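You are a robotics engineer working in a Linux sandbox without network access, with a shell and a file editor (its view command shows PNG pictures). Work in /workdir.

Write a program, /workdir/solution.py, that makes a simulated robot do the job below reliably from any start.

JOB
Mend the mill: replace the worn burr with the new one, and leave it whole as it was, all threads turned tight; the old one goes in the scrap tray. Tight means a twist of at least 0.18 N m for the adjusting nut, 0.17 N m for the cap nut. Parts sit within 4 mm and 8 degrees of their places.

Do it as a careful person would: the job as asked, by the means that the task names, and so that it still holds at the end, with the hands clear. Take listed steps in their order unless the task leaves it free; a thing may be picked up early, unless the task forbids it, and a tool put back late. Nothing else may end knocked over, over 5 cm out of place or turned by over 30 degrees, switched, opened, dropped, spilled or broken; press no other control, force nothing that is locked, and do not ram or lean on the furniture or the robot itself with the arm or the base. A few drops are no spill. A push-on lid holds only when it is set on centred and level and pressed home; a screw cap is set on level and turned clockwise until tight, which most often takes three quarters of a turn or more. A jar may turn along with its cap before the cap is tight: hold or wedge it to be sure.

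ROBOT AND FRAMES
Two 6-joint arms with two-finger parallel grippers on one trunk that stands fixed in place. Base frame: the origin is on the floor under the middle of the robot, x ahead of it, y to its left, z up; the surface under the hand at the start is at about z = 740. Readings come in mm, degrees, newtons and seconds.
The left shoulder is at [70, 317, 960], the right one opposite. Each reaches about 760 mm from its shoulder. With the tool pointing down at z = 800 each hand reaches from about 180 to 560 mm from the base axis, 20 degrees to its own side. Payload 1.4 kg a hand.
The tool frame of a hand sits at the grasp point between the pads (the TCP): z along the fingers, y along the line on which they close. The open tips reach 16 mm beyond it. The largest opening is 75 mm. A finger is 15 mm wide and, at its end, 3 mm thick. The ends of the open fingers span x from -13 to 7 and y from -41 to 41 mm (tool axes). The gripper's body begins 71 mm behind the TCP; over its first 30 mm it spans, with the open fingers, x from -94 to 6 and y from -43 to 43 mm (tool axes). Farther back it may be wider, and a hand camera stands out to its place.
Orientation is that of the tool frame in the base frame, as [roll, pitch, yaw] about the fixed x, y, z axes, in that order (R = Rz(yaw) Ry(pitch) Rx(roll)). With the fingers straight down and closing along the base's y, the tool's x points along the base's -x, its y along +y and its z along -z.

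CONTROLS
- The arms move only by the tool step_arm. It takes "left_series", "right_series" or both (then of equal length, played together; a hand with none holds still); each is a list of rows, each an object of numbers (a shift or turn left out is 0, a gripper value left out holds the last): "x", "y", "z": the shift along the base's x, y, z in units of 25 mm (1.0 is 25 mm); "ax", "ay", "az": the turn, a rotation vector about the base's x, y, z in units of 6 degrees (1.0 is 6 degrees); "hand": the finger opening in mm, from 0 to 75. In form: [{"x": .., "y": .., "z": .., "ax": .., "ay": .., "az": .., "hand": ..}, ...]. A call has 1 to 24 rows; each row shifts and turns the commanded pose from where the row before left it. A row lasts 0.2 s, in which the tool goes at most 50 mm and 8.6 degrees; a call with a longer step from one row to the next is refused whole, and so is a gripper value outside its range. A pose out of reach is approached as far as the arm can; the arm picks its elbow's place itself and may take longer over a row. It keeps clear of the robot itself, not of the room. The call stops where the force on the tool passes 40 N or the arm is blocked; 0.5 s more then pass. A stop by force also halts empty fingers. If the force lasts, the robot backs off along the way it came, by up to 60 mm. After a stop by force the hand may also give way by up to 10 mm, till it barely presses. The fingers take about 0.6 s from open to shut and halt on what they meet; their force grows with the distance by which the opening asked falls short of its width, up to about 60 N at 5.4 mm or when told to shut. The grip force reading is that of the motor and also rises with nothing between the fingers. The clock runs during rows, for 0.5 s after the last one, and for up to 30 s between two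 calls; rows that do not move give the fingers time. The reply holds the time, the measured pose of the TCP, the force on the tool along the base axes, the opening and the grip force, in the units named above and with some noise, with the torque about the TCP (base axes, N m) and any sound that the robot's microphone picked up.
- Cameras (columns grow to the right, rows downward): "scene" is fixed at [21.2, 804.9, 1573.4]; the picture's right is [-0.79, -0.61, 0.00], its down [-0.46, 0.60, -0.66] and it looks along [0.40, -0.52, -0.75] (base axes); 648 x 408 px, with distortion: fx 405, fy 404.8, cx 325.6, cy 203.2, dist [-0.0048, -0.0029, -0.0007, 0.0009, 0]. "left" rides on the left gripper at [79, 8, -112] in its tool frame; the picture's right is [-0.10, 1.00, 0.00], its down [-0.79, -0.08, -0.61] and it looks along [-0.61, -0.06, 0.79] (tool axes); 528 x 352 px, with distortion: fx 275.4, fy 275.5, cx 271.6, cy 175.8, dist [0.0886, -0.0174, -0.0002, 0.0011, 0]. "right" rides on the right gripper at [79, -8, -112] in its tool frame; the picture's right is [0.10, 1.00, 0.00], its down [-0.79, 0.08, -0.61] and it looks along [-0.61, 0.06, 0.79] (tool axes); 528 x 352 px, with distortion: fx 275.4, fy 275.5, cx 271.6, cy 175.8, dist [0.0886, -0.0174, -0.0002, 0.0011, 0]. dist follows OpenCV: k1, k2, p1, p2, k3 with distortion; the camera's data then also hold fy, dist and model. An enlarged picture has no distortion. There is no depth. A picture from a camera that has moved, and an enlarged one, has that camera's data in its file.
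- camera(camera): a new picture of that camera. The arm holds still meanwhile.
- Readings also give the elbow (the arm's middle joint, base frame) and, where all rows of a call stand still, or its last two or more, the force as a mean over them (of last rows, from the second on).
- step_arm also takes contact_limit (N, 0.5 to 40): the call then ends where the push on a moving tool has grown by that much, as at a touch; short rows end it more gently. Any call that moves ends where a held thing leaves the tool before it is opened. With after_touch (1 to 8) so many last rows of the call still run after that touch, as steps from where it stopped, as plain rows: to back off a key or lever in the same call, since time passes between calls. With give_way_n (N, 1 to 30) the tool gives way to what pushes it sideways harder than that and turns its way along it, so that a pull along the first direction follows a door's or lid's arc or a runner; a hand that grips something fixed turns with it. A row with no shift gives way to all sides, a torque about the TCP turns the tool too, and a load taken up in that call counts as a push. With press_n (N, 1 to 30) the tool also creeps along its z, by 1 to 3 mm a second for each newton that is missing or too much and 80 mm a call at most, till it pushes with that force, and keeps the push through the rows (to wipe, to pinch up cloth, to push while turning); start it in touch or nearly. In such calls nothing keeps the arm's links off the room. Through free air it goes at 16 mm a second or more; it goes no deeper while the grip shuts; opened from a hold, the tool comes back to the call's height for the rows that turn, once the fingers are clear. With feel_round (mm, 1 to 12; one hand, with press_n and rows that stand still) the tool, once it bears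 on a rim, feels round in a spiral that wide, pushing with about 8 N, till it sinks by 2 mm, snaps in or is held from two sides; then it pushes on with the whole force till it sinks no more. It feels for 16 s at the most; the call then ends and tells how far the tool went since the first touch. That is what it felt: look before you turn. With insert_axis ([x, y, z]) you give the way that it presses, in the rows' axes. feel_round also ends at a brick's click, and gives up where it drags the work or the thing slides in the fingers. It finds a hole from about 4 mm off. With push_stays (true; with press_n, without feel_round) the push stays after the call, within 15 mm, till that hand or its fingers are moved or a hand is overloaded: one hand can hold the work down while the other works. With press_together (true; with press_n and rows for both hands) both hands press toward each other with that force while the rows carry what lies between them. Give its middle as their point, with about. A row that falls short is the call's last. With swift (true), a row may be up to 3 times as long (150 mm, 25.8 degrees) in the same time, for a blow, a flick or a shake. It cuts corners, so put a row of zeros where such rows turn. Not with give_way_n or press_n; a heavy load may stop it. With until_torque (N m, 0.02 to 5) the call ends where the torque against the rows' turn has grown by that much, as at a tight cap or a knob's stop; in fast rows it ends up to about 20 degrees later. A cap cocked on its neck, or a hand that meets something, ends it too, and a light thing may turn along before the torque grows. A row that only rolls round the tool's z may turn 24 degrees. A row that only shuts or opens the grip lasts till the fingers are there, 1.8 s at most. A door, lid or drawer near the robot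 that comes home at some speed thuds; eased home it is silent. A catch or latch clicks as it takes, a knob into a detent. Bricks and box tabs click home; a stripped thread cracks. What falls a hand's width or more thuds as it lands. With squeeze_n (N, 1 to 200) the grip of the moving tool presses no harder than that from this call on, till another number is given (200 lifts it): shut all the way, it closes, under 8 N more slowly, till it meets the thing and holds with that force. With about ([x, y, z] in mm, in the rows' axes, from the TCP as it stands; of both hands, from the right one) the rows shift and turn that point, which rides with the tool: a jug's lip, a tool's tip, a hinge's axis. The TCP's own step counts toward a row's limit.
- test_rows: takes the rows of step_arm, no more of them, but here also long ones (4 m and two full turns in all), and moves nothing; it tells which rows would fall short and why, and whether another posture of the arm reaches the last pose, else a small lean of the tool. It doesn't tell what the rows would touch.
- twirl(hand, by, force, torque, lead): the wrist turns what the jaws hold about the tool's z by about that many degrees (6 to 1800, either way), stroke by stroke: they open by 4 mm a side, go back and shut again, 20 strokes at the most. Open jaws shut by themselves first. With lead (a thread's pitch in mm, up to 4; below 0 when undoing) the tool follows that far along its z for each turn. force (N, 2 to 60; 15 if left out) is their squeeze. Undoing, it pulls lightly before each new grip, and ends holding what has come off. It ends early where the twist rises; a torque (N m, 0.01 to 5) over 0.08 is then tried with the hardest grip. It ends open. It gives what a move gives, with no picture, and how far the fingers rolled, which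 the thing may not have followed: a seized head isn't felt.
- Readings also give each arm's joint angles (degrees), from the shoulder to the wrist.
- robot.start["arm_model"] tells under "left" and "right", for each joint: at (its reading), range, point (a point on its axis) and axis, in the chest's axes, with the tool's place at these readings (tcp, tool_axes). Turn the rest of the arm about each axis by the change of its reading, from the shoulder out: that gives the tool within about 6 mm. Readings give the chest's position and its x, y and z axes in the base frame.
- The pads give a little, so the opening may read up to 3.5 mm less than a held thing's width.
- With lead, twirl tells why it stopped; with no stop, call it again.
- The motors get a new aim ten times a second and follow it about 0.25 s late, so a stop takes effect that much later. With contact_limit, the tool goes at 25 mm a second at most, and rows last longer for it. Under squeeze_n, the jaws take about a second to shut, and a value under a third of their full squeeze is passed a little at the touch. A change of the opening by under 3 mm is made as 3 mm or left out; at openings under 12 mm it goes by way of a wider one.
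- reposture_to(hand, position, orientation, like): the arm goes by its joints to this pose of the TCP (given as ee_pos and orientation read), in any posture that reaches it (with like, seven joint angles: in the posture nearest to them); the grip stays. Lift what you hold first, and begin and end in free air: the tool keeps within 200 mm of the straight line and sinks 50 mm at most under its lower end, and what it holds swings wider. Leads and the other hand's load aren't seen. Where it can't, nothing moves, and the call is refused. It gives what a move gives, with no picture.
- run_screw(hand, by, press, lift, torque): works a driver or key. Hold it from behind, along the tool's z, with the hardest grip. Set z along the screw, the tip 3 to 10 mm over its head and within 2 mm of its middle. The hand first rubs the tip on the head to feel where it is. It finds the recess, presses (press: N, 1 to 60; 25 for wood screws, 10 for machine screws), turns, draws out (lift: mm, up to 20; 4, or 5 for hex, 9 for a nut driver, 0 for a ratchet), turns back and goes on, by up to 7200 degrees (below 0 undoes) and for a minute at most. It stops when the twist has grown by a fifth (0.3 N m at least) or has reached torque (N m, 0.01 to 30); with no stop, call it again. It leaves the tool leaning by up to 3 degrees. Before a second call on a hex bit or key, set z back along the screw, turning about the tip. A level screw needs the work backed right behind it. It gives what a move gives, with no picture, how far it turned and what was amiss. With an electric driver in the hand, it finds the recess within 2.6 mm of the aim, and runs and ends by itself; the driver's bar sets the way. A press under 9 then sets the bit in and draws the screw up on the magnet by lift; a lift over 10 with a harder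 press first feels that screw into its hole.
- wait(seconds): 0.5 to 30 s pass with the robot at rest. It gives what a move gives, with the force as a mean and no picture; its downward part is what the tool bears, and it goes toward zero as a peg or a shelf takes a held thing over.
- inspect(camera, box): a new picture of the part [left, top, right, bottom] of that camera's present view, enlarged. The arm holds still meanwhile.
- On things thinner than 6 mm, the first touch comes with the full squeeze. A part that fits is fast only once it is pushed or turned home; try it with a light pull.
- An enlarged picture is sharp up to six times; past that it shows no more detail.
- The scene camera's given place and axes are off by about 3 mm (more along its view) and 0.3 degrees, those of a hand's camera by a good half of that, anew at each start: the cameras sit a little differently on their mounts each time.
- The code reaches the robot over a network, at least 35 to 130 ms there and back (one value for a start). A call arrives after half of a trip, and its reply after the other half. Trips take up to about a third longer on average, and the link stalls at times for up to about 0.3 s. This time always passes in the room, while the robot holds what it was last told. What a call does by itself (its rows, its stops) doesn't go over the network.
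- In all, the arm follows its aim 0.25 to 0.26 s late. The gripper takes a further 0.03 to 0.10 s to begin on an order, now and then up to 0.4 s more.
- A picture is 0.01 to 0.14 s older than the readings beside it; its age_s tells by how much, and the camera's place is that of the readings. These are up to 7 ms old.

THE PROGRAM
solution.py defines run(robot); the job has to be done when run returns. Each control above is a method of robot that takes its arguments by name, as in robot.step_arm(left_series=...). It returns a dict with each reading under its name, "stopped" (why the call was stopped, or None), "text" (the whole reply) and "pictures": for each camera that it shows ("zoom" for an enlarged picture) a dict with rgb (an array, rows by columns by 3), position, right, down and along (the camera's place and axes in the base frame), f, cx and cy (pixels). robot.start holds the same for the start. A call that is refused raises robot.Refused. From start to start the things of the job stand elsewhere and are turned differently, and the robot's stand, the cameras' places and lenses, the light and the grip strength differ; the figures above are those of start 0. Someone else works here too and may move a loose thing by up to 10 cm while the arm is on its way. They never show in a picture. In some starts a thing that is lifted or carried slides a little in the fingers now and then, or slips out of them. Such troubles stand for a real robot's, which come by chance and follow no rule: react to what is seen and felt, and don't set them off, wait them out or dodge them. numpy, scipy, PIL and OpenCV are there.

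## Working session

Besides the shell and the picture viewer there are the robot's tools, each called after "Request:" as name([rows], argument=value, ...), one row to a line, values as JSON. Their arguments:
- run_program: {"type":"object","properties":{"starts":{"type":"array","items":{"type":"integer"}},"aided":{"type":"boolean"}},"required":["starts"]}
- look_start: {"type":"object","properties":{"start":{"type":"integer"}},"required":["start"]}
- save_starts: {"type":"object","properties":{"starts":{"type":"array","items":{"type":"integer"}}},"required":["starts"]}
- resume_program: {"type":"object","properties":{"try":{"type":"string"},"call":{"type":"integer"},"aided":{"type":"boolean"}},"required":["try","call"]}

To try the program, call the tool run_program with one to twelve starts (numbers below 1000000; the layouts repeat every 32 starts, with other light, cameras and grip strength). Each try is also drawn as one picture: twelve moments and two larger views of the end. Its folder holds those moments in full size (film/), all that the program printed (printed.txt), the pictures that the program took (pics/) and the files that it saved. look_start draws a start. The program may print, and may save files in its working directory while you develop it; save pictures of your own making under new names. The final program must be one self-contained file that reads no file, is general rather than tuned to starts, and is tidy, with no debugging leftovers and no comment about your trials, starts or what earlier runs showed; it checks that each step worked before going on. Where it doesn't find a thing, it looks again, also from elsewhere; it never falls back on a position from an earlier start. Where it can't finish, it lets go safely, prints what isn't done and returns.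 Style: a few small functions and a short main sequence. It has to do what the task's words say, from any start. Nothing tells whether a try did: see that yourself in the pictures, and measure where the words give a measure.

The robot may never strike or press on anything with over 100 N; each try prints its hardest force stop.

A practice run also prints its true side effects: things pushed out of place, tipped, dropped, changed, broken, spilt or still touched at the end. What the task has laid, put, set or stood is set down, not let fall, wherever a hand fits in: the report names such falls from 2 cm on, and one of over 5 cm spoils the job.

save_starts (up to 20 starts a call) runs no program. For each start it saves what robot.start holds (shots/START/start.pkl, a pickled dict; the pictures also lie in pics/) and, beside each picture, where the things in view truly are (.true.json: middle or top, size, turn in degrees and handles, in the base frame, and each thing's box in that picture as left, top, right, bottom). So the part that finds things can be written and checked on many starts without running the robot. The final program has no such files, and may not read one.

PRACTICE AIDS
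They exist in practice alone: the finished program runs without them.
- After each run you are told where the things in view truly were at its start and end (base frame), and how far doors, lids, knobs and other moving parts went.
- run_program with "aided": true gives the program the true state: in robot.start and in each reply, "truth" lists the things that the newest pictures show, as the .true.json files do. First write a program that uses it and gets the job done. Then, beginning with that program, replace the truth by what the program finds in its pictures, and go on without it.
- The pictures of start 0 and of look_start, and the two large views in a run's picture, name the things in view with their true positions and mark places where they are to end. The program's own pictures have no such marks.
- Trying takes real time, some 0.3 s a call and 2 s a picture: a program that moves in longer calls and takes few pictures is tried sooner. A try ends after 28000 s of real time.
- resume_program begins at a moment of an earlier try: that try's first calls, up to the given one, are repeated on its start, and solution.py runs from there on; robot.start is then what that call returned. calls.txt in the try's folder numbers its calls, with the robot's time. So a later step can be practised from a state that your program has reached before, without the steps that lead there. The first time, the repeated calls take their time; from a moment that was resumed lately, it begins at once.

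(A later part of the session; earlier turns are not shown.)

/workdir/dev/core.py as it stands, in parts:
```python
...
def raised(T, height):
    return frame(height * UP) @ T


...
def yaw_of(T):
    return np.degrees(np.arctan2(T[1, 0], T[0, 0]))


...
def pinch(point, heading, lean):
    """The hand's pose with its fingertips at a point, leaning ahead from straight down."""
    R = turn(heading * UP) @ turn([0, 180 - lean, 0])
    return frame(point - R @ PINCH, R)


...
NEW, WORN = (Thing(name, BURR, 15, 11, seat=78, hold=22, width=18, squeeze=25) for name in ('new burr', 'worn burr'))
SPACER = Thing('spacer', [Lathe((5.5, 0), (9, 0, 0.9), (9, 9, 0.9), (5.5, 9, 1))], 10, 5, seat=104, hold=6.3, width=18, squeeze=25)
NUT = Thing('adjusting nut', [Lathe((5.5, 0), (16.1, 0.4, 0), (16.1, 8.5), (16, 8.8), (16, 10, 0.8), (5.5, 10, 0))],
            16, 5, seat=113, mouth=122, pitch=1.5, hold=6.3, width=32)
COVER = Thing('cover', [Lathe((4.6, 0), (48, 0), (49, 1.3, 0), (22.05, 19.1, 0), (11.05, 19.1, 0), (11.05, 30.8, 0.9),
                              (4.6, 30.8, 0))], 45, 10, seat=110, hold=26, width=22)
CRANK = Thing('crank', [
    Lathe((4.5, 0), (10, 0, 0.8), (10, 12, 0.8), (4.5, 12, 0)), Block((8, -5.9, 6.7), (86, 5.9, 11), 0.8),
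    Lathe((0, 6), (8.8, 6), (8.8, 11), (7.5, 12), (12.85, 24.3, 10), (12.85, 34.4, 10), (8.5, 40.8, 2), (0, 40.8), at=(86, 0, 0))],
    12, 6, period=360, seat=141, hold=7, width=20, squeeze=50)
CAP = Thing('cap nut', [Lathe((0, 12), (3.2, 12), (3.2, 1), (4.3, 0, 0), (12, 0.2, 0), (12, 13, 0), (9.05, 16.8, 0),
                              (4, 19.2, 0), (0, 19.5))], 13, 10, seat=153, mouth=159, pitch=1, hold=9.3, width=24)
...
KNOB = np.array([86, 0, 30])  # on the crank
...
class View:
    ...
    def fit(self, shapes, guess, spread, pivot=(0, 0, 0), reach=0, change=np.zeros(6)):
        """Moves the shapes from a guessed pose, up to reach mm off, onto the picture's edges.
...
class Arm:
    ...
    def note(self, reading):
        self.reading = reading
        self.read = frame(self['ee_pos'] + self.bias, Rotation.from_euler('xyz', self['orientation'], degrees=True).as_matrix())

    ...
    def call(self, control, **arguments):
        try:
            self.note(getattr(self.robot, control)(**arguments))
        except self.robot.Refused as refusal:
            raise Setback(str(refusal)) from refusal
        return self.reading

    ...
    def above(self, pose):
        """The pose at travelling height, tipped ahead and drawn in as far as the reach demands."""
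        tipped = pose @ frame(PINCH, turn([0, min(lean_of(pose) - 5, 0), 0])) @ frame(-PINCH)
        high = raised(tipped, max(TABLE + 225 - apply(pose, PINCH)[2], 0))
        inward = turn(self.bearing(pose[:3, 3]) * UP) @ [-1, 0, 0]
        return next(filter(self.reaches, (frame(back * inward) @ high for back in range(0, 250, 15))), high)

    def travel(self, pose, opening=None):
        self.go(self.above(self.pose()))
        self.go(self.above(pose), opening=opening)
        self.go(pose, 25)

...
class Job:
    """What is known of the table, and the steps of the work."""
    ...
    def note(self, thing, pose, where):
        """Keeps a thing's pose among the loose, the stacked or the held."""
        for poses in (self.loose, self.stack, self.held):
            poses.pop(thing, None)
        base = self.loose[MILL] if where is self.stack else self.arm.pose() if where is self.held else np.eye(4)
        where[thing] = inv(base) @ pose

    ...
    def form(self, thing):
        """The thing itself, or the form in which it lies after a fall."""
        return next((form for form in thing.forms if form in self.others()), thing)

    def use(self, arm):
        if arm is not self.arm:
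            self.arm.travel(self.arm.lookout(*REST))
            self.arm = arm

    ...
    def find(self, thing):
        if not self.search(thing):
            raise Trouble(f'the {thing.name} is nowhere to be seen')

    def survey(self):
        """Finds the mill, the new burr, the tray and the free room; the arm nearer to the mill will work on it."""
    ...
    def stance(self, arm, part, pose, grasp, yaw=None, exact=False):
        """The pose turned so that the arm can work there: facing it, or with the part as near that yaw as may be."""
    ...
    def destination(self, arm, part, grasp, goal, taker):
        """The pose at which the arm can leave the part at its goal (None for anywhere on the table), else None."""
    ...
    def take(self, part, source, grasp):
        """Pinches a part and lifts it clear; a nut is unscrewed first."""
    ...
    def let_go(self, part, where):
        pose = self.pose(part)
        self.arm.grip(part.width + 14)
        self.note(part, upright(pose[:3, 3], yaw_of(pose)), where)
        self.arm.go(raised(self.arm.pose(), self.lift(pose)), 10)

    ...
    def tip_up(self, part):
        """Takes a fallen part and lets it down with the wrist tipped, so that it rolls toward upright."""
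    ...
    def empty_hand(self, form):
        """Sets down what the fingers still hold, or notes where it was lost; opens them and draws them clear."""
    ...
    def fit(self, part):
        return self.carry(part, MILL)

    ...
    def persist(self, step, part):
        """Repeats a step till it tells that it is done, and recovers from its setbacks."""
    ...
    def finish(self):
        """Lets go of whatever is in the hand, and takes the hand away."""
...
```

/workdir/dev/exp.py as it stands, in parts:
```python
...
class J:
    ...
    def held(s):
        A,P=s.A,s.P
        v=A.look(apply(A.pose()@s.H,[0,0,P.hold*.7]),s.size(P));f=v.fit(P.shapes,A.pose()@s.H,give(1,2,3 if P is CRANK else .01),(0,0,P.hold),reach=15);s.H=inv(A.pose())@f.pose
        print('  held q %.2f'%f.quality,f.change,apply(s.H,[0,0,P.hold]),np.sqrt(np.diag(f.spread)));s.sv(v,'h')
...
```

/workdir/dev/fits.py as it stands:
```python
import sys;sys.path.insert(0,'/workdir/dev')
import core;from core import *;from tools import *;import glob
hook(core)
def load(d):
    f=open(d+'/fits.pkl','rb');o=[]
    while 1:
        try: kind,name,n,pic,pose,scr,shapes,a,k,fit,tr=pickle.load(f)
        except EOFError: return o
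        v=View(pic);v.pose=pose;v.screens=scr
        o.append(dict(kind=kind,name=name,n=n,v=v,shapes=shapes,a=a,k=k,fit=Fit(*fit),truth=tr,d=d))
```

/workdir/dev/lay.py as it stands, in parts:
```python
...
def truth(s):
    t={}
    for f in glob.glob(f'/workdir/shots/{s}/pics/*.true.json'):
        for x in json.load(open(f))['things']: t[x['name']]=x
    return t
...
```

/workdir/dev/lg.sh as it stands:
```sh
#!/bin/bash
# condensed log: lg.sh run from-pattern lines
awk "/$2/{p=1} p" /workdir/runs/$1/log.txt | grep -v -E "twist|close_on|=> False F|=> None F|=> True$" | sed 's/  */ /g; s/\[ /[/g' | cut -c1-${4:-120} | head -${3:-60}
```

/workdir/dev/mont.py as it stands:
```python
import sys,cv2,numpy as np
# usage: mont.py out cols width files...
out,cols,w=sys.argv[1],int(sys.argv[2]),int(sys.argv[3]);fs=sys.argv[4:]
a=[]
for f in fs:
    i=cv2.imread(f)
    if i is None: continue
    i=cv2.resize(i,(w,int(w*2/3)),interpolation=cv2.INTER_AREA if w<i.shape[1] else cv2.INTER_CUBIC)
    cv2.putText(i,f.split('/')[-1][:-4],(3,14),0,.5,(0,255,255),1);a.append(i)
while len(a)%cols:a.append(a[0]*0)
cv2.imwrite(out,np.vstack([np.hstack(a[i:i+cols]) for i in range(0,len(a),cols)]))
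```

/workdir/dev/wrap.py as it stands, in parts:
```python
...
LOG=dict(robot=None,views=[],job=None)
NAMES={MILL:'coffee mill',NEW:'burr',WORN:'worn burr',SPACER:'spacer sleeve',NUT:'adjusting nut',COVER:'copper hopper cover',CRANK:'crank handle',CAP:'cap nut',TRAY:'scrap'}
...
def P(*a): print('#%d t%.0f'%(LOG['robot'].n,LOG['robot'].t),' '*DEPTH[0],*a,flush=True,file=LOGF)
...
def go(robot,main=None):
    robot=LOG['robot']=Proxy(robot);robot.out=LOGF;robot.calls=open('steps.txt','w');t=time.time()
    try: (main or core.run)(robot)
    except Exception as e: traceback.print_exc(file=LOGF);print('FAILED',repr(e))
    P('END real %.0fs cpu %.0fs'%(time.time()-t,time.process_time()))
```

```bash
cd /workdir; dev/lg.sh 032_start22 "lock cap" 70 130; grep -A14 "lock cap" runs/032_start22/log.txt >/dev/null; tail -32 runs/032_start22/steps.txt | sed 's/  */ /g' | cut -c1-150 | head -22
```

```text
#1260 t1773 CHECKPOINT 1260 lock cap nut
#1260 t1773 lock cap nut
#1260 t1773 crank_error -54.80
#1264 t1777 see millC q0.81 [-0.5 0.2 1. 0. -0.2 0.1] n 434
#1265 t1777 see crank q0.96 [0. 0.9 -0.1 -0.1 0.4 5.1] n 109
#1265 t1777 => 20.15
#1266 t1777 TRUTH crank -73.0 0 cap z [893.0, 912.0] mill -53.0
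#1266 t1777 seize cap nut -25
#1266 t1777 plan cap nut mill
#1266 t1777 => (left, [-3.6 0. 20.8]y180t15, [448.9 65.4 893. ]y-32t0, [448.9 65.4 893. ]y-32t0, mill)
#1270 t1782 see millC q0.85 [-0.7 0. -1.2 0.1 0. -0. ] n 274
#1276 t1787 see millC q0.80 [0.9 -0.1 1.2 -0.1 -0.1 0. ] n 345
#1277 t1787 see cap q0.90 [0.4 -0.3 -0.2 -0.1 0.3 0. ] n 334
#1283 t1795 let_go cap nut {}
#1285 t1797 swing_crank -54.80 2.50
#1285 t1797 crank_error -54.80
#1289 t1800 see millC q0.82 [0.1 0.6 0.7 -0. -0. 0.3] n 438
#1290 t1800 see crank q0.96 [0.3 0.7 -0.1 -0.3 0.6 4.9] n 106
#1290 t1800 => 20.26
#1291 t1800 TRUTH crank -73.0 0 cap z [893.0, 913.0] mill -53.0
#1295 t1805 see millC q0.00 [0. 0. 0. 0. 0. 0.] n 0
#1303 t1816 crank_error -54.80
#1307 t1819 see millC q0.81 [-0.1 0.5 0.4 -0. -0.1 0.3] n 427
#1308 t1819 see crank q0.96 [0.4 0.1 -0.4 0. -0.1 -0. ] n 97
#1308 t1819 => 2.19
#1309 t1819 TRUTH crank -55.0 0 cap z [893.0, 913.0] mill -53.0
#1309 t1819 tighten cap nut
#1309 t1819 seize cap nut 50
#1309 t1819 plan cap nut mill
#1309 t1819 => (left, [-3.6 0. 20.8]y180t15, [448.9 65.4 892.9]y-32t0, [448.9 65.4 893. ]y-32t0, mill)
#1313 t1824 see millC q0.86 [-0.5 -0.7 0. -0. -0.1 -0.1] n 281
#1317 t1827 see millC q0.83 [-0.6 0.2 -0.1 0.1 0.1 -0.1] n 325
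#1318 t1827 see cap q0.89 [0.5 0.1 0.2 -0.1 0.3 0. ] n 337
#1350 t1865 let_go cap nut {}
#1353 t1867 see millC q0.86 [1. 0.6 -0.1 0. 0.1 0.2] n 278
#1354 t1867 see cap q0.92 [-0.2 -0.6 -0.1 0.2 -0. 0. ] n 336
#1354 t1867 crank_error -54.80
#1358 t1871 see millC q0.80 [-0.3 -0.1 0.6 -0. -0.2 0.2] n 431
#1359 t1871 see crank q0.98 [0.8 -0.4 -0.3 -0.1 0.6 2.5] n 97
#1359 t1871 => 2.68
#1360 t1871 TRUTH crank -55.0 0 cap z [893.0, 912.0] mill -53.0
#1360 t1871 empty_hand adjusting nut
#1366 t1880 END real 331s cpu 17s
1329 1841 l 3 [ 0.1 0.3 0. 0.1 -0.1 -3. ] -> [446.4 70.7 915.8] [-179.9 16.1 177.9] [ 1. -0.9 0.1] [-0.18 -0.05 0.01] 22.7
1330 1842 l 3 [ 0.1 0.2 0. 0.1 -0.1 -3. ] -> [446.4 70.9 915.8] [-179.9 16.2 174.9] [-0.3 0.9 0.5] [-0.16 -0.04 0.07] 22.7
1331 1843 l 3 [ 0.2 0.2 0. 0.1 -0.1 -3. ] -> [446.4 70.9 915.9] [-180. 16.1 171.9] [1.8 0.3 1.5] [-0.17 -0.02 0.07] 22.7
1332 1844 l 3 [ 0.2 0.2 0. 0.1 -0.1 -3. ] -> [446.8 71.6 915.9] [180. 16.3 169. ] [ 1.9 -2. 1.8] [-0.02 -0.01 0.06] 22.7
1333 1845 l 3 [ 0.2 0.2 0. 0.1 -0.1 -3. ] -> [446.7 71.4 915.8] [179.9 16.2 166.1] [-0.5 0.6 -0.2] [-0.12 0.02 0.07] 22.7
1334 1846 l 3 [ 0.2 0.2 0. 0.1 -0.1 -3. ] -> [446.9 71.8 915.8] [179.8 16.3 163.2] [-2.3 1.5 0.9] [-0.2 -0.08 0.12] 22.7
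1335 1848 l 3 [ 0.2 0.2 0. 0.1 -0.1 -3. ] -> [447. 72. 915.8] [179.7 16.3 160.1] [-0.3 1.2 0.2] [-0.17 -0.01 0.14] 22.7
1336 1849 l 3 [ 0.2 0.2 0. 0.1 -0.1 -3. ] -> [447. 71.9 915.8] [179.7 16.3 157.3] [ 0.1 0.7 -0.6] [-0.08 0.02 0.11] 22.7
1337 1850 l 3 [ 0.2 0.2 0. 0.1 -0.1 -3. ] -> [447.3 72.2 916. ] [179.6 16.3 154.4] [ 0. 1.1 -0.3] [-0.11 0.02 0.15] 22.7
1338 1851 l 3 [ 0.2 0.2 0. 0.1 -0.1 -3. ] -> [447.5 72.5 916. ] [179.5 16.3 151.3] [-1.9 0.9 0. ] [-0.1 0.01 0.13] 22.7
1339 1852 l 3 [ 0.2 0.2 0. 0.1 -0.1 -3. ] -> [447.6 72.6 916. ] [179.5 16.3 148.3] [-1.2 0.3 -0.2] [-0.09 0.01 0.17] 22.7
1340 1854 l 3 [ 0.2 0.1 0. 0.1 -0.1 -3. ] -> [448.2 73. 916.1] [179.5 16.5 145.6] [ 1.9 -1. 1.7] [0. 0.06 0.22] 22.7
1341 1855 l 3 [ 0.3 0.1 0. 0.1 -0.1 -3. ] -> [448.3 72.6 916. ] [179.4 16.5 142.7] [-2.4 2.5 -0.5] [-0.12 -0.05 0.22] 22.6
1342 1856 l 3 [ 0.3 0.1 0. 0.1 -0.1 -3. ] -> [448.7 72.5 916. ] [179.3 16.6 139.7] [-1.4 1.2 0.1] [-0.07 -0.03 0.23] 22.6
1343 1857 l 3 [ 0.3 0.1 0. 0.1 -0.1 -3. ] -> [449. 72.6 915.9] [179.3 16.5 136.8] [-2.1 0.3 0.6] [-0.04 0.02 0.29] 22.4
1344 1858 l 3 [ 0.3 0.1 0. 0.1 -0.1 -3. ] -> [449.3 72.6 915.9] [179.2 16.5 133.8] [-2.2 0.3 -1.1] [-0.01 -0.11 0.25] 22.4
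1345 1859 l 3 [ 0.3 0.1 -0. 0.1 -0.1 -3. ] -> [449.5 72.8 915.9] [179.1 16.6 131.1] [-2.9 1.2 -0.3] [ 0. -0.01 0.24] 22.4
1346 1860 l 3 [ 0.3 0.1 -0. 0.1 -0.1 -3. ] -> [449.5 72.8 916. ] [179. 16.6 128. ] [-2.8 0.7 -0.5] [ 0.03 -0.05 0.3 ] 22.4
1347 1862 l 3 [ 0.3 0. -0. 0.1 -0.1 -3. ] -> [449.9 73. 916.1] [179. 16.5 125.1] [-1.3 -0.9 -0.5] [-0.01 -0.03 0.32] 22.3
1348 1863 l 3 [ 0.3 0. -0. 0.1 -0.1 -3. ] -> [450. 72.8 915.9] [179. 16.4 122.4] [-4.6 1.8 -0.5] [-0.08 -0.16 0.32] 22.3
1349 1864 l 3 [ 0.3 0. -0. 0.1 -0.1 -3. ] -> [450.4 72.8 915.9] [178.9 16.4 119.5] [-4.6 1. 0. ] [-0.04 -0.19 0.41] 22.4
1350 1865 l 3 [ 0.3 -0. -0. 0.1 -0.1 -3. ] -> [450.6 72.8 915.9] [179. 16.3 116.6] [-2.6 1.1 -0.5] [-0.03 -0.13 0.44] 22.4
```

```bash
cd /workdir; cat >> dev/wrap.py <<'E'
def tilt_truth(j,part):
    r=LOG['robot'];t=r.truth.get(NAMES[part]);P('TRUTH',part.name,t and (t['centre'],t['tilt']),'seen as',part.forms.index(j.form(part)))
def topple(j,part,k):
    """experiment: let a part fall over"""
    pose=j.pose(part);j.margin=10
    hold,heads=(KNOB,(90,-90)) if part is CRANK else (part.hold,(0,))
    for (first,last),arm,h in product([(42,-30),(35,-30)] if k%2==0 else [(-20,48),(-10,48),(0,48),(42,-30)],j.arms,heads):
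        grasp=pinch(hold,h,first);src=j.stance(arm,part,pose,grasp,yaw_of(pose) if part is CRANK else None,True)
        if src is None: continue
        tipped=pinch(hold,h,last);tg=j.destination(arm,part,tipped,None,arm)
        if tg is not None: break
    else: return P('NO TOPPLE')
    j.use(arm);w=part.width
    if part is CRANK: part.width=26
    try:
        j.take(part,src,grasp);arm.go(arm.above(arm.pose()));j.held[part]=inv(tipped)
        arm.travel(raised(tg,35+20*k)@tipped);j.let_go(part,j.loose)
    finally: part.width=w
    j.note(part,tg,j.loose);arm.call('wait',seconds=2)
def right(j,part):
    def step(p):
        tilt_truth(j,p)
        if j.form(p) is p: return True
        j.tip_up(p)
    step.__name__='right'
    try: j.find(part);j.persist(step,part)
    except Trouble as e: P('GAVEUP',e);j.empty_hand(j.form(part));return False
    return True
E
cat > solution.py <<'E'
import sys;sys.path.insert(0,'/workdir/dev')
from wrap import *
def main(robot):
    job=Job(robot);job.survey()
    for part in (NEW,CAP,CRANK,COVER,NUT,SPACER):
        if part is not NEW: job.persist(job.remove,part)
        if part is COVER: continue
        for k in range(2):
            try: topple(job,part,k)
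            except Trouble as e: P('TOPPLEFAIL',e);job.empty_hand(part)
            if not right(job,part): break
    job.finish()
def run(robot): go(robot,main)
E
```

```text
(no output)
```

Request:
run_program(starts=[14,9,1,5], aided=true)

```text
start 14: the program ran to its end; ended at 1240 s after 758 calls; force stops 2, the hardest at 40 N; side effects: ml crank is still touched; picture: runs/033_start14/film.png
truly, at the start (base frame, mm): coffee mill middle [427.0, 182.0, 822.0], turned -64.0 degrees; grounds drawer middle [412.0, 175.0, 772.0], turned -64.0 degrees; burr middle [417.0, 31.0, 753.0], turned -149.0 degrees; copper hopper cover middle [427.0, 182.0, 865.0], turned -64.0 degrees; crank handle middle [446.0, 142.0, 901.0], turned -64.0 degrees; cap nut middle [427.0, 182.0, 903.0], turned -64.0 degrees; scrap top [524.0, -142.0, 744.0], turned 93.0 degrees; scrap tray middle [524.0, -142.0, 751.0], turned 93.0 degrees; leaflet middle [731.0, -34.0, 873.0], turned -83.0 degrees
truly, at the end (base frame, mm): coffee mill middle [427.0, 182.0, 822.0], turned -64.0 degrees; grounds drawer middle [412.0, 175.0, 772.0], turned -64.0 degrees; burr middle [328.0, 106.0, 753.0], turned 161.0 degrees; copper hopper cover middle [427.0, 182.0, 865.0], turned -64.0 degrees; crank handle middle [284.0, 340.0, 822.0], turned -68.0 degrees; cap nut middle [401.0, 318.0, 750.0], turned 84.0 degrees; scrap top [524.0, -142.0, 744.0], turned 93.0 degrees
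Another go: stopped in row 2 (left hand): the force on the tool passed its limit at 40 N (the readings are from after the stop); the commanded pose is now the measured one.
Another go: stopped in row 2 (left hand): the force on the tool passed its limit at 40 N (the readings are from after the stop); the commanded pose is now the measured one.
Another go: the fallen crank does not come to stand.
Another go: the fallen crank does not come to stand.
Another go: the fallen crank does not come to stand.
Another go: the fallen crank does not come to stand.
Another go: the fallen crank does not come to stand.
Another go: the fallen crank does not come to stand.
Another go: the fallen crank does not come to stand.
FAILED Trouble('there is no room to set the fallen crank down')

start 9: the program ran to its end; ended at 1545 s after 860 calls; force stops 0; side effects: ml crank is still touched; picture: runs/033_start9/film.png
truly, at the start (base frame, mm): coffee mill middle [340.0, -66.0, 822.0], turned -114.0 degrees; grounds drawer middle [325.0, -59.0, 772.0], turned -114.0 degrees; burr middle [454.0, -131.0, 753.0], turned 11.0 degrees; copper hopper cover middle [340.0, -66.0, 865.0], turned -114.0 degrees; crank handle middle [321.0, -106.0, 901.0], turned -114.0 degrees; cap nut middle [340.0, -66.0, 903.0], turned -114.0 degrees; scrap top [233.0, -389.0, 744.0], turned -135.0 degrees; scrap tray middle [233.0, -389.0, 751.0], turned -135.0 degrees; leaflet middle [667.0, -253.0, 873.0], turned -127.0 degrees
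truly, at the end (base frame, mm): coffee mill middle [340.0, -66.0, 822.0], turned -114.0 degrees; grounds drawer middle [325.0, -59.0, 772.0], turned -114.0 degrees; burr middle [404.0, -224.0, 753.0], turned 22.0 degrees; copper hopper cover middle [340.0, -66.0, 865.0], turned -114.0 degrees; crank handle middle [264.0, -269.0, 823.0], turned 138.0 degrees; cap nut middle [441.0, -291.0, 750.0], turned 57.0 degrees; scrap top [233.0, -389.0, 744.0], turned -135.0 degrees; scrap tray middle [233.0, -389.0, 751.0], turned -135.0 degrees
Another go: stopped in row 8 (right hand): the arm was blocked; the commanded pose is now the measured one.
Another go: the fallen crank does not come to stand.
Another go: the fallen crank does not come to stand.
Another go: the fallen crank does not come to stand.
Another go: the fallen crank does not come to stand.
Another go: the fallen crank does not come to stand.
Another go: the fallen crank does not come to stand.
Another go: the fallen crank does not come to stand.
Another go: the fallen crank does not come to stand.
FAILED Trouble('there is no room to set the fallen crank down')

start 1: the program ran to its end; ended at 2066 s after 1176 calls; force stops 0; side effects: ml nut on the floor; picture: runs/033_start1/film.png
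truly, at the start (base frame, mm): coffee mill middle [492.0, 304.0, 822.0], turned -60.0 degrees; grounds drawer middle [479.0, 296.0, 772.0], turned -60.0 degrees; burr middle [580.0, 158.0, 753.0], turned -161.0 degrees; copper hopper cover middle [492.0, 304.0, 865.0], turned -60.0 degrees; crank handle middle [515.0, 265.0, 901.0], turned -60.0 degrees; cap nut middle [492.0, 304.0, 903.0], turned -60.0 degrees; scrap top [497.0, -36.0, 744.0], turned 100.0 degrees; scrap tray middle [497.0, -36.0, 751.0], turned 100.0 degrees
truly, at the end (base frame, mm): coffee mill middle [492.0, 304.0, 822.0], turned -60.0 degrees; grounds drawer middle [479.0, 296.0, 772.0], turned -60.0 degrees; grinding ring middle [493.0, 304.0, 824.0], turned -60.0 degrees; burr middle [386.0, 200.0, 753.0], turned 93.0 degrees; spacer sleeve middle [440.0, 434.0, 744.0], turned -37.0 degrees; copper hopper cover middle [363.0, 102.0, 755.0], turned -94.0 degrees; crank handle middle [416.0, 426.0, 753.0], turned 108.0 degrees; cap nut middle [322.0, 375.0, 750.0], turned -56.0 degrees; worn burr middle [493.0, 304.0, 831.0], turned -60.0 degrees; scrap top [497.0, -36.0, 744.0], turned 100.0 degrees; scrap tray middle [497.0, -36.0, 751.0], turned 100.0 degrees
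Another go: the adjusting nut does not come to stand.
Another go: the adjusting nut does not come to stand.
Another go: the spacer does not come to stand.
FAILED Trouble('no arm can take the fallen spacer')

start 5: the program ran to its end; ended at 1043 s after 618 calls; force stops 0; side effects: ml crank is still touched; picture: runs/033_start5/film.png
truly, at the start (base frame, mm): coffee mill middle [515.0, 297.0, 822.0], turned -160.0 degrees; grounds drawer middle [509.0, 312.0, 772.0], turned -160.0 degrees; burr middle [571.0, 128.0, 753.0], turned -144.0 degrees; copper hopper cover middle [515.0, 297.0, 865.0], turned -160.0 degrees; crank handle middle [473.0, 282.0, 901.0], turned -160.0 degrees; cap nut middle [515.0, 297.0, 903.0], turned -160.0 degrees; scrap top [452.0, -3.0, 744.0], turned -132.0 degrees; scrap tray middle [452.0, -3.0, 751.0], turned -132.0 degrees
truly, at the end (base frame, mm): coffee mill middle [515.0, 297.0, 822.0], turned -160.0 degrees; grounds drawer middle [509.0, 312.0, 772.0], turned -160.0 degrees; burr middle [452.0, 208.0, 753.0], turned -138.0 degrees; copper hopper cover middle [515.0, 297.0, 865.0], turned -160.0 degrees; crank handle middle [325.0, 414.0, 821.0], turned -49.0 degrees; cap nut middle [302.0, 390.0, 752.0], turned 62.0 degrees; scrap top [452.0, -3.0, 744.0], turned -132.0 degrees; scrap tray middle [452.0, -3.0, 751.0], turned -132.0 degrees; leaflet middle [800.0, 298.0, 873.0], turned -86.0 degrees
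Another go: the fallen crank does not come to stand.
Another go: the fallen crank does not come to stand.
Another go: the fallen crank does not come to stand.
Another go: the fallen crank does not come to stand.
FAILED Trouble('there is no room to set the fallen crank down')
```

```bash
cd /workdir; for s in 14 9 1 5; do echo == $s; grep -E "TRUTH|TOPPLE|GAVE|STOP|SOUND|recover [a-z]* *[a-z]*$" -A0 runs/033_start$s/log.txt | grep -v -E "^--|CHECK" | sed 's/  */ /g; s/\.0//g' | cut -c1-90 | uniq | head -36; grep -A1 plan_tipping runs/033_start$s/log.txt | grep "=>" | sed -E 's/.*(left|right), \[[^]]*\](y[-0-9]*t[0-9]*).*\](y[-0-9]*t[0-9]*)\)/\1 \2>\3/' | tr '\n' ';'; echo; done
```

```text
== 14
#95 t110 TRUTH new burr ([347, 98, 752], 105) seen as 1
 STOP stopped in row 2 (left hand): the force on the tool passed its limit at 40 N (the re
#122 t147 recover new burr
 STOP stopped in row 2 (left hand): the force on the tool passed its limit at 40 N (the re
#137 t166 recover new burr
#172 t210 TRUTH new burr ([427, 323, 753], 0) seen as 0
#207 t254 TRUTH new burr ([421, 316, 752], 105) seen as 1
#246 t299 TRUTH new burr ([328, 106, 753], 0) seen as 0
#450 t631 TRUTH cap nut ([473, 364, 750], 0) seen as 0
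#516 t755 TRUTH cap nut ([408, 307, 752], 89) seen as 1
#556 t822 TRUTH cap nut ([401, 318, 750], 0) seen as 0
#671 t1046 TRUTH crank ([415, 435, 753], 77) seen as 1
#695 t1112 recover crank
#704 t1128 recover crank
#713 t1145 recover crank
#722 t1159 recover crank
#732 t1174 recover crank
#741 t1189 recover crank
#750 t1206 recover crank
#752 t1210 GAVEUP there is no room to set the fallen crank down
 except Trouble as e: P('GAVEUP',e);j.empty_hand(j.form(part));return False
left y180t28>y180t45;left y-0t45>y-0t28;left y-0t45>y-0t28;left y-0t45>y-0t28;
== 9
#93 t98 TRUTH new burr ([409, -211, 752], 105) seen as 1
#137 t151 TRUTH new burr ([418, -203, 753], 0) seen as 0
#178 t200 TRUTH new burr ([415, -205, 752], 105) seen as 1
#217 t248 TRUTH new burr ([404, -224, 753], 0) seen as 0
#410 t566 TRUTH cap nut ([470, -294, 752], 89) seen as 1
#449 t615 TRUTH cap nut ([412, -293, 750], 0) seen as 0
#502 t699 TRUTH cap nut ([416, -306, 752], 89) seen as 1
#549 t781 TRUTH cap nut ([441, -291, 750], 0) seen as 0
#754 t1332 TRUTH crank ([440, -405, 753], 77) seen as 2
 STOP stopped in row 8 (right hand): the arm was blocked; the commanded pose is now the me
#777 t1402 recover crank
#788 t1417 recover crank
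#797 t1430 recover crank
#806 t1444 recover crank
#815 t1458 recover crank
#825 t1474 recover crank
#834 t1488 recover crank
#844 t1504 recover crank
#853 t1522 recover crank
#855 t1526 GAVEUP there is no room to set the fallen crank down
 except Trouble as e: P('GAVEUP',e);j.empty_hand(j.form(part));return False
right y180t28>y180t45;right y-0t45>y-0t28;right y-0t45>y-0t28;right y180t28>y180t45;right y-0t45>y-0t28;
== 1
#83 t96 TRUTH new burr ([390, 182, 752], 105) seen as 1
#130 t150 TRUTH new burr ([417, 404, 753], 0) seen as 0
#171 t194 TRUTH new burr ([402, 401, 752], 105) seen as 1
#219 t260 TRUTH new burr ([386, 200, 753], 0) seen as 0
#424 t599 TRUTH cap nut ([434, 462, 750], 0) seen as 0
#465 t671 TRUTH cap nut ([322, 375, 750], 0) seen as 0
#730 t1384 GAVEUP the crank is nowhere to be seen
#925 t1712 recover adjusting nut
#935 t1726 recover adjusting nut
#998 t1810 NO TOPPLE
#1011 t1854 TRUTH adjusting nut ([359, 510, 745], 0) seen as 0
 SOUND ['heard: thud, thud']
#1106 t1974 TRUTH adjusting nut ([-748, 573, 16], 90) seen as 1
#1106 t1974 GAVEUP no arm can take the fallen adjusting nut
#1137 t2022 recover spacer
left y180t28>y180t45;left y-0t45>y-0t28;
== 5
#110 t137 TRUTH new burr ([401, 170, 752], 105) seen as 1
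#161 t198 TRUTH new burr ([432, 398, 753], 0) seen as 0
#205 t259 TRUTH new burr ([452, 208, 753], 0) seen as 0
#385 t586 TOPPLEFAIL the cap nut is not where it should be
#405 t608 TRUTH cap nut ([484, 451, 750], 0) seen as 0
#458 t725 TRUTH cap nut ([302, 389, 752], 88) seen as 1
#458 t725 GAVEUP no arm can take the fallen cap nut
#561 t882 TRUTH crank ([406, 85, 753], 77) seen as 1
#583 t969 recover crank
#594 t984 recover crank
#604 t1000 recover crank
#614 t1015 recover crank
#616 t1019 GAVEUP there is no room to set the fallen crank down
 except Trouble as e: P('GAVEUP',e);j.empty_hand(j.form(part));return False
left y180t28>y180t45;left y-0t45>y-0t28;
```

```bash
cd /workdir; S() { awk -v a=$2 -v b=$3 '$1>=a && $1<=b' runs/$1/steps.txt | sed 's/  */ /g; s/\[ /[/g; s/-0\. /0 /g; s/ 0\. / 0 /g' | cut -c1-135; }; L() { awk -v a=$2 -v b=$3 '{n=substr($1,2)+0} n>=a && n<=b' runs/$1/log.txt | grep -v -E "CHECK|millC|q0.[0-4]|close_on|=> None|=> True|draw_up|let_go" | sed 's/  */ /g; s/\[ /[/g' | cut -c1-140; }; declare -f S L > dev/fn.sh; L 033_start14 95 122; S 033_start14 112 122; echo; L 033_start1 905 935;  S 033_start1 914 925; echo; L 033_start14 671 695; S 033_start14 689 695
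```

```text
#95 t110 see burr1 q0.92 [-10.4 -1.9 4.7 -0. 0.5 8.6] n 210
#95 t110 TRUTH new burr ([347.0, 98.0, 752.0], 105) seen as 1
#95 t110 tip_up new burr
#95 t110 plan_tipping fallen new burr
#95 t110 => (left, [5.2 0. 25.4]y180t28, [351.5 116.1 740. ]y-63t0, [-8.8 0. 22.7]y180t45)
#95 t110 take fallen new burr [351.5 116.1 740. ]y-63t0 [5.2 0. 25.4]y180t28
#99 t118 see burr1 q0.93 [-0.1 -3.5 6.3 0. 0.9 -0.8] n 176
#102 t121 see burr1 q0.79 [0.5 0.1 -0.3 -0. 0.3 0.3] n 234
#108 t128 see burr1 q0.93 [-0. 0. 0.1 0. -0. -0. ] n 216
#108 t128 see burr1 q0.91 [2. 0.9 2.1 1.2 0. 1.2] n 215
#113 t137 slide fallen new burr [440. 324. 740.]y0t0 -5 -30
#122 t147 recover new burr
#122 t147 empty_hand fallen new burr
112 136 l 7 [3. 1.3 -168.3 -0.2 -0.6 0.6] -> [416.2 322.1 809.3] [174.8 46.6 179.4] [-1.6 -0.8 2.2] [0.04 0.09 0.1 ] 29.0
113 137 l 3 [-1.3 -2.9 -23. 0 0.4 -0.5] -> [412.9 319.3 785.8] [175. 46.2 179.2] [0.2 -0.3 2. ] [0.01 0.09 0.04] 29.0
114 138 l 2 [1.2 -0.1 -5. 0.1 0 -0.1] -> [412.9 318.6 781.3] [175. 46. 179.2] [-0.1 1.2 2. ] [-0.02 0.04 0 ] 29.0
115 139 l 2 [1.2 0.4 -5. 0.1 -0.2 -0.1] -> [412.8 318.3 775.9] [175. 45.8 179.1] [-0.9 1.2 1.6] [0. 0.1 0.01] 29.0
116 140 l 2 [1.3 0.6 -5. 0.1 -0.4 0 ] -> [416.6 318.3 771.5] [174.7 46.7 178.7] [-3.3 1.5 2.6] [0. 0.13 -0.02] 29.0
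117 141 l 2 [-1. 0.5 -5. -0.1 0.5 0.2] -> [414.4 318.6 766. ] [174.7 46.1 178.8] [-1.1 -0.6 0.8] [0. -0.02 -0.05] 29.0
118 142 l 2 [-0.1 0 -5. -0.1 -0.1 0.1] -> [413. 318.3 760.2] [174.7 45.7 178.8] [-1.3 0.9 1.9] [0.02 0.05 -0.02] 29.0
119 143 l 2 [1.1 0.6 -5.1 -0.1 -0.5 0.1] -> [417.5 318.9 758. ] [174.8 47.1 178.9] [-3. -0.6 5.2] [0.03 0.12 -0.01] 29.0
120 144 l 2 [0.4 0 -4.9 0 0.9 0 ] -> [420.9 319.5 757.7] [174.9 47.6 178.9] [-4.6 0.2 4.2] [0.03 -0.11 -0.02] 29.0
121 145 l 2 [0.6 -0.1 -4.9 0.1 1.4 0.1] -> [429. 319.6 757.4] [174.7 48. 178.8] [-3.6 -0.2 6.7] [0.03 -0.05 0.05] 29.0
122 147 l 2 [0.9 0 -4.9 0 1.8 0.1] -> [431.8 320.6 758.4] [174.5 47.5 178.9] [0.7 -0.4 -0.3] [0.01 0.03 0.04] 29.0

#905 t1683 => False F [-9.4 0.8 0.7] [-0.02 -0.04 -0.07] w 31.1
#908 t1688 twist adjusting nut 100
#909 t1692 => False F [-7.6 0.1 -0.4] [-0.05 -0.05 -0.06] w 30.4
#909 t1692 slide adjusting nut [491.6 304.4 862. ]y50t0 6 10
#912 t1696 => (12.54, 0) F [2.5 0.2 -1. ] [-0.03 -0.05 -0.05] w 30.4
#912 t1696 slide adjusting nut [491.6 304.4 862. ]y50t0 10 50.00
#916 t1702 => (53.96, 0) F [-2.5 0.5 -2.4] [-0.01 -0.04 -0.01] w 30.4
#918 t1702 see nut q0.93 [0.8 0.2 -0.9 -0.8 -0.5 -0. ] n 176
#918 t1702 see nut q0.93 [0.9 0.2 -1. -0.8 -0.6 -0. ] n 174
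#918 t1702 set_down adjusting nut [360. 516. 740.]y35t0
#922 t1708 see nut q0.92 [-0.3 0.6 0.3 -0.1 0.1 -0. ] n 179
#922 t1708 see nut q0.92 [-0.3 0.6 0.3 -0.1 0.1 -0. ] n 179
#923 t1710 slide adjusting nut [360. 516. 740.]y35t0 -5 -30
#925 t1712 => (23.48, 8.03) F [-3.9 -1.4 9.9] [-0.28 -0.08 -0.04] w 30.4
#925 t1712 recover adjusting nut
#925 t1712 empty_hand adjusting nut
#931 t1722 slide adjusting nut [424. 452. 740.]y22t0 -5 -30
#935 t1726 => (14.70, 15.38) F [-2.1 -1.4 10.6] [-0.13 0.07 -0.03] w 30.4
#935 t1726 recover adjusting nut
#935 t1726 empty_hand adjusting nut
914 1699 l 4 [0.5 0.2 10. -0.1 0.1 -0.1] -> [488.9 301.4 910. ] [179.8 14.5 -129.3] [-3.9 -0.6 -3.8] [-0.02 -0.08 -0.01] 30.4
915 1700 l 4 [1.3 0.1 10. -0.1 -0.2 -0.1] -> [490.9 301.3 921.9] [-180. 14.6 -129.3] [-1.3 -0.5 -2. ] [0. -0.04 0.04] 30.4
916 1702 l 4 [0.1 0 10. -0.1 0.1 -0.1] -> [491.5 301.3 932.8] [-179.8 14.5 -129.5] [-2.5 0.5 -2.4] [-0.01 -0.04 -0.01] 30.4
917 1702 l 1 [-0.4 0.2 4.1 0.1 0.1 0.2] -> [491.2 301.4 938.7] [180. 14.4 -129.5] [-3.5 -0.7 -4.6] [0.02 -0.08 0.02] 30.4
919 1704 l 1 [0.2 0 36.7 0 0 0 ] -> [491.8 300.1 977.3] [-179.8 14.5 -129.6] [-3.8 0.9 -2.4] [0.04 -0.03 -0.03] 30.4
920 1706 l 7 [-133.7 210.8 -1.9 -0.1 0.9 -14.8] -> [358.4 511.8 970.8] [179.3 13.5 -144.1] [-2.7 -1.8 -2.8] [0.04 0.05 0.09] 30.4
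921 1708 l 7 [-0.9 -1.4 -172.5 -0.1 -0.4 -0.5] -> [356.7 511.1 805. ] [179.8 14.2 -144.8] [-1.7 -1. 1.5] [-0.03 0.09 -0.02] 30.4
923 1710 l 4 [1.3 -1. -26.9 0 0.4 0.3] -> [356.8 510.8 783.8] [179.6 13.9 -144.5] [-1.5 -0.7 4.4] [-0.12 0.02 -0.05] 30.4
924 1711 l 2 [0. 0 -5. 0 0.1 0.1] -> [356.8 512. 782.7] [179.4 13.9 -144.5] [-5.8 -2.4 7. ] [-0.08 -0.1 0 ] 30.4
925 1712 l 2 [0 0 -5. -0.2 0 0 ] -> [358.4 514.7 781.8] [179. 14.3 -144.5] [-3.9 -1.4 9.9] [-0.28 -0.08 -0.04] 30.4

#671 t1046 TRUTH crank ([415.0, 435.0, 753.0], 77) seen as 1
#671 t1046 tip_up crank
#671 t1046 plan_tipping fallen crank
#671 t1046 => (left, [8.8 -0. 21. ]y-0t45, [436.1 400.6 740. ]y-163t0, [-5.2 0. 23.7]y-0t28)
#671 t1046 take fallen crank [436.1 400.6 740. ]y-163t0 [8.8 -0. 21. ]y-0t45
#675 t1088 see crank1 q0.86 [-1.5 2.2 -3.2 -0.2 0. -2. ] n 187
#680 t1093 see crank1 q0.75 [-2.2 -0.4 -2.2 -0.2 -0.2 -3.1] n 126
#686 t1099 see crank1 q0.86 [-0.4 -2.3 0.7 -0.4 -3.2 -2. ] n 104
#686 t1099 see crank1 q1.00 [0.9 0.4 3.9 -0.9 -0.1 0.6] n 97
#691 t1108 slide fallen crank [424. 404. 740.]y-142t0 -5 -30
#695 t1112 => (18.30, 16.97) F [5.3 1.5 4.8] [-0.02 -0.14 0.02] w 25.0
#695 t1112 recover crank
#695 t1112 empty_hand fallen crank
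689 1104 l 7 [-7.2 9.1 0.6 -16.6 33.3 24.6] -> [400.7 401.1 982.5] [176.4 8.7 -142.8] [-5.4 -3.2 -4.4] [0.04 -0.04 -0.01] 25.0
690 1106 l 8 [1.8 0.9 -183. -21.7 27.2 0.3] -> [404.1 401.4 798.7] [177. -25.4 -142.2] [-10.5 -5.2 0.6] [0.09 -0.07 0.04] 25.0
691 1108 l 3 [-1.6 0.6 -19.1 -0.6 0.4 -0.3] -> [403.3 403.8 780.9] [177. -26.2 -142.3] [3.6 0.6 -2.6] [0.02 0.02 0.03] 25.0
692 1109 l 2 [-0.5 -1.1 -5. -0.1 -0.2 -0.2] -> [402.8 403.1 779. ] [177.5 -26.3 -142.6] [8.4 2.5 0.4] [0.04 0.05 0.04] 25.0
693 1110 l 2 [0.1 -0.1 -4.9 0.3 0 -0.2] -> [403. 401.8 778.6] [177.4 -26.4 -142.8] [3.5 1.1 0.2] [-0.02 -0.02 -0.04] 25.0
694 1111 l 2 [-0.1 -0.1 -4.9 0.3 -0.1 0.1] -> [402.6 402. 778.1] [177.3 -26.3 -142.7] [6.4 2.4 4.1] [0.02 -0.08 -0.02] 25.0
695 1112 l 2 [0 -0.1 -4.9 0.2 -0.1 0 ] -> [402.5 401.5 777.8] [177.3 -26.4 -142.7] [5.3 1.5 4.8] [-0.02 -0.14 0.02] 25.0
```

```bash
cd /workdir; . dev/fn.sh; grep -E "CHECKPOINT.*right" runs/033_start5/log.txt runs/033_start1/log.txt | cut -c1-90; L 033_start5 450 460; tail -5 <(awk '$1<=480 && /test_rows/' runs/033_start5/calls.txt); awk '{n=substr($1,2)+0} n>=560 && n<=730' runs/033_start1/log.txt | grep -E "crank[12]? q0.[5-9]" | sed 's/  */ /g' | cut -c1-80 | head; tail -30 runs/033_start1/log.txt | grep -v "^  " | grep -E "spacer1 q0.[6-9]|TRUTH"| cut -c1-100;  L 033_start1 1100 1176 | tail -12
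```

```text
runs/033_start5/log.txt:#110 t137  CHECKPOINT 110 right new burr
runs/033_start5/log.txt:#205 t259  CHECKPOINT 205 right new burr
runs/033_start5/log.txt:#405 t608  CHECKPOINT 405 right cap nut
runs/033_start5/log.txt:#458 t725  CHECKPOINT 458 right cap nut
runs/033_start5/log.txt:#561 t882  CHECKPOINT 561 right crank
runs/033_start1/log.txt:#83 t96  CHECKPOINT 83 right new burr
runs/033_start1/log.txt:#171 t194  CHECKPOINT 171 right new burr
runs/033_start1/log.txt:#424 t599  CHECKPOINT 424 right cap nut
runs/033_start1/log.txt:#465 t671  CHECKPOINT 465 right cap nut
runs/033_start1/log.txt:#1011 t1854  CHECKPOINT 1014 right adjusting nut
runs/033_start1/log.txt:#1106 t1974  CHECKPOINT 1109 right adjusting nut
#451 t712 see cap1 q0.66 [-0.3 -0.4 1.2 0. -0.4 0. ] n 209
#458 t725 see cap1 q0.89 [-0.1 2. 0.5 -0. -0.6 -0.2] n 62
#458 t725 TRUTH cap nut ([302.0, 389.0, 752.0], 88) seen as 1
#458 t725 tip_up cap nut
#458 t725 plan_tipping fallen cap nut
#458 t725 GAVEUP no arm can take the fallen cap nut
#458 t725 empty_hand fallen cap nut
#564 t857 see crank q0.55 [ 3. 6.4 8.8 0.3 -0.1 -0.8] n 149
#564 t857 see crank2 q0.68 [ 0.6 0.1 0.9 -0.2 -0.2 0.1] n 156
#566 t857 see crank2 q0.56 [-4. -8.7 4.2 0.1 0.4 0.1] n 139
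#573 t896 see crank2 q0.54 [10.3 -3.1 5.5 0. -0.1 4.7] n 151
#574 t896 see crank q0.51 [ 2.6 5. 7.6 -0.2 -0.1 -0.2] n 144
#574 t896 see crank2 q0.59 [ 9.3 2.1 1.5 -0.1 -0.2 4.8] n 135
#582 t917 see crank2 q0.68 [ 2. 1.8 -2.7 -0.1 -0.2 -0.1] n 99
#583 t917 see crank q0.62 [ 0.4 2.8 3.5 -0.1 -0.1 -10.9] n 58
#597 t984 see crank q0.53 [-1.3 7.2 0.4 -0. -0. -0. ] n 15
#607 t994 see crank2 q0.51 [ 0.2 0.5 -0.5 -0. -0.1 0.2] n 114
#1143 t2032 slide spacer [440. 436. 740.]y19t0 -5 -30
#1149 t2038 => (0.57, 10.62) F [0.3 0. 9.6] [0.08 0.02 0.07] w 17.0
#1152 t2042 search spacer
#1158 t2046 see spacer1 q0.56 [5.4 -5.9 -5.1 -0.1 0.4 16.6] n 57
#1167 t2052 see spacer1 q0.69 [-6.8 0.6 10. -0. 0.3 3.3] n 77
#1168 t2052 see spacer q0.68 [0.1 0.1 -0.2 0.1 0.1 0. ] n 88
#1168 t2052 see spacer1 q0.58 [4. 0.7 -6.1 0. -0.2 2.4] n 64
#1169 t2052 see spacer1 q0.80 [-12.6 9.4 -5.8 0.2 -1. 24.2] n 35
#1173 t2066 carry spacer None
#1173 t2066 tip_up spacer
#1173 t2066 plan_tipping fallen spacer
#1173 t2066 END real 2032s cpu 789s
```

```bash
cd /workdir; python3 dev/mont.py /tmp/m.png 4 400 runs/033_start5/v0451*cap1* runs/033_start5/v0458*cap1* runs/033_start1/v0564*crank2* runs/033_start1/v0582*crank2* runs/033_start1/v1167*spacer1* runs/033_start1/v1168*spacer.jpg runs/033_start1/v1169*spacer1* $(ls runs/033_start1/v0922*|head -1); tail -3 runs/033_start5/log.txt | cut -c1-100; grep -c . runs/033_start5/calls.txt
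```

```text
    raise Trouble(f'there is no room to set the {form.name} down')
core.Trouble: there is no room to set the fallen crank down
#618 t1043  END real 1099s cpu 362s
618
```

View /tmp/m.png

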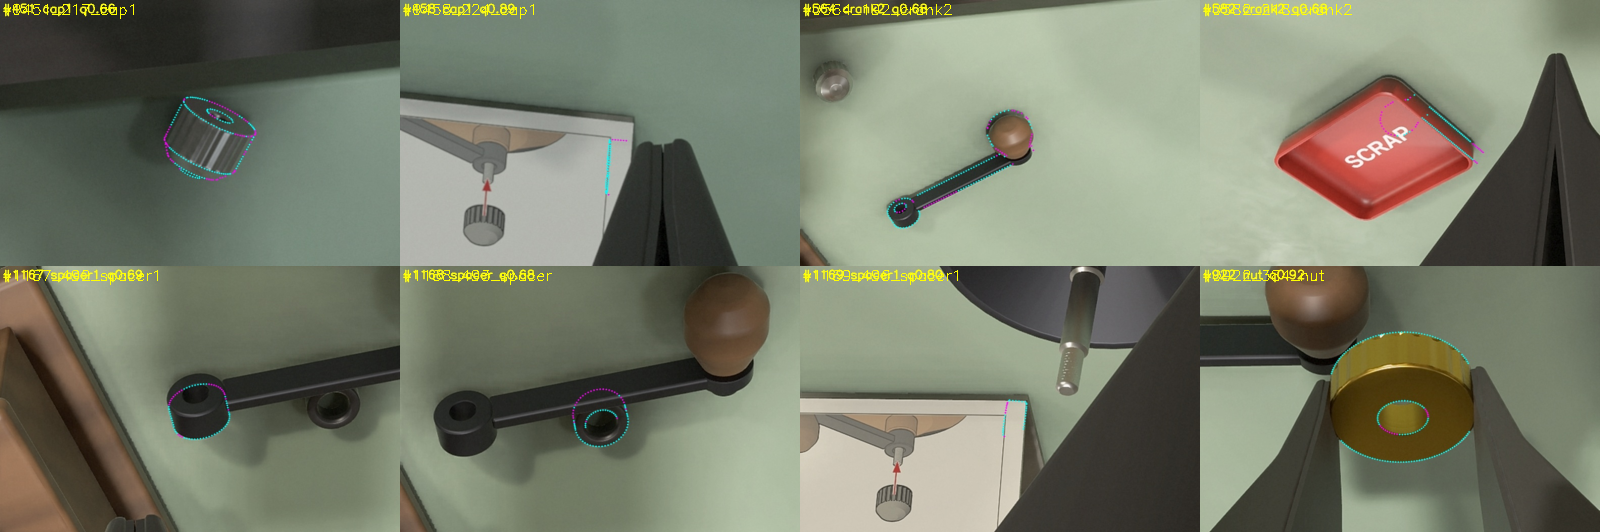

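```bash
cd /workdir; cat > /tmp/ev.py <<'E'
import sys;sys.path.insert(0,'/workdir/dev')
from fits import *
from collections import defaultdict
TN={'burr':['burr','worn burr'],'cap':['cap nut'],'crank':['crank handle'],'spacer':['spacer sleeve'],'nut':['adjusting nut']}
R=defaultdict(list)
for d in sorted(glob.glob('runs/033_*'))+sorted(glob.glob('runs/031_*')):
    F=load(d);off=None
    for f in F:
        if f['kind']=='refine' and 'coffee mill' in f['truth']: off=f['a'][0][:2,3]-f['truth']['coffee mill']['centre'][:2]
        base=f['name'].rstrip('12')
        if f['kind']!='recognise' or base not in TN or abs(f['a'][1][0,0]-400)>1 or f['fit'].quality<.45: continue
        v=f['v'];v.screens=[];fit=v.fit(f['shapes'],f['fit'].pose,f['a'][1],f['a'][2])
        ts=[f['truth'][n] for n in TN[base] if n in f['truth']]
        t=min(ts,key=lambda t:norm(t['centre'][:2]+off-fit.pose[:2,3])) if ts else None
        near=t and norm(t['centre'][:2]+off-fit.pose[:2,3])<(70 if base=='crank' else 40) and t['centre'][2]<775
        form='' if not near or t['tilt']<20 else '2' if t['tilt']>150 else '1'
        ok=near and (f['name']==base+form or base=='crank' and form and f['name']!=base)
        R[f['name'],'TRUE' if ok else 'wrongform' if near else 'false'].append((fit.quality,fit.count))
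for k in sorted(R):
    a=sorted(R[k],reverse=k[1]!='TRUE')
    print(k,len(a),' '.join('%.2f/%d'%x for x in a[:12]))
E
time python3 /tmp/ev.py
```

```text
bash:  6530 Killed                     python3 /tmp/ev.py

real	2m26.142s
user	0m4.691s
sys	0m42.562s
```

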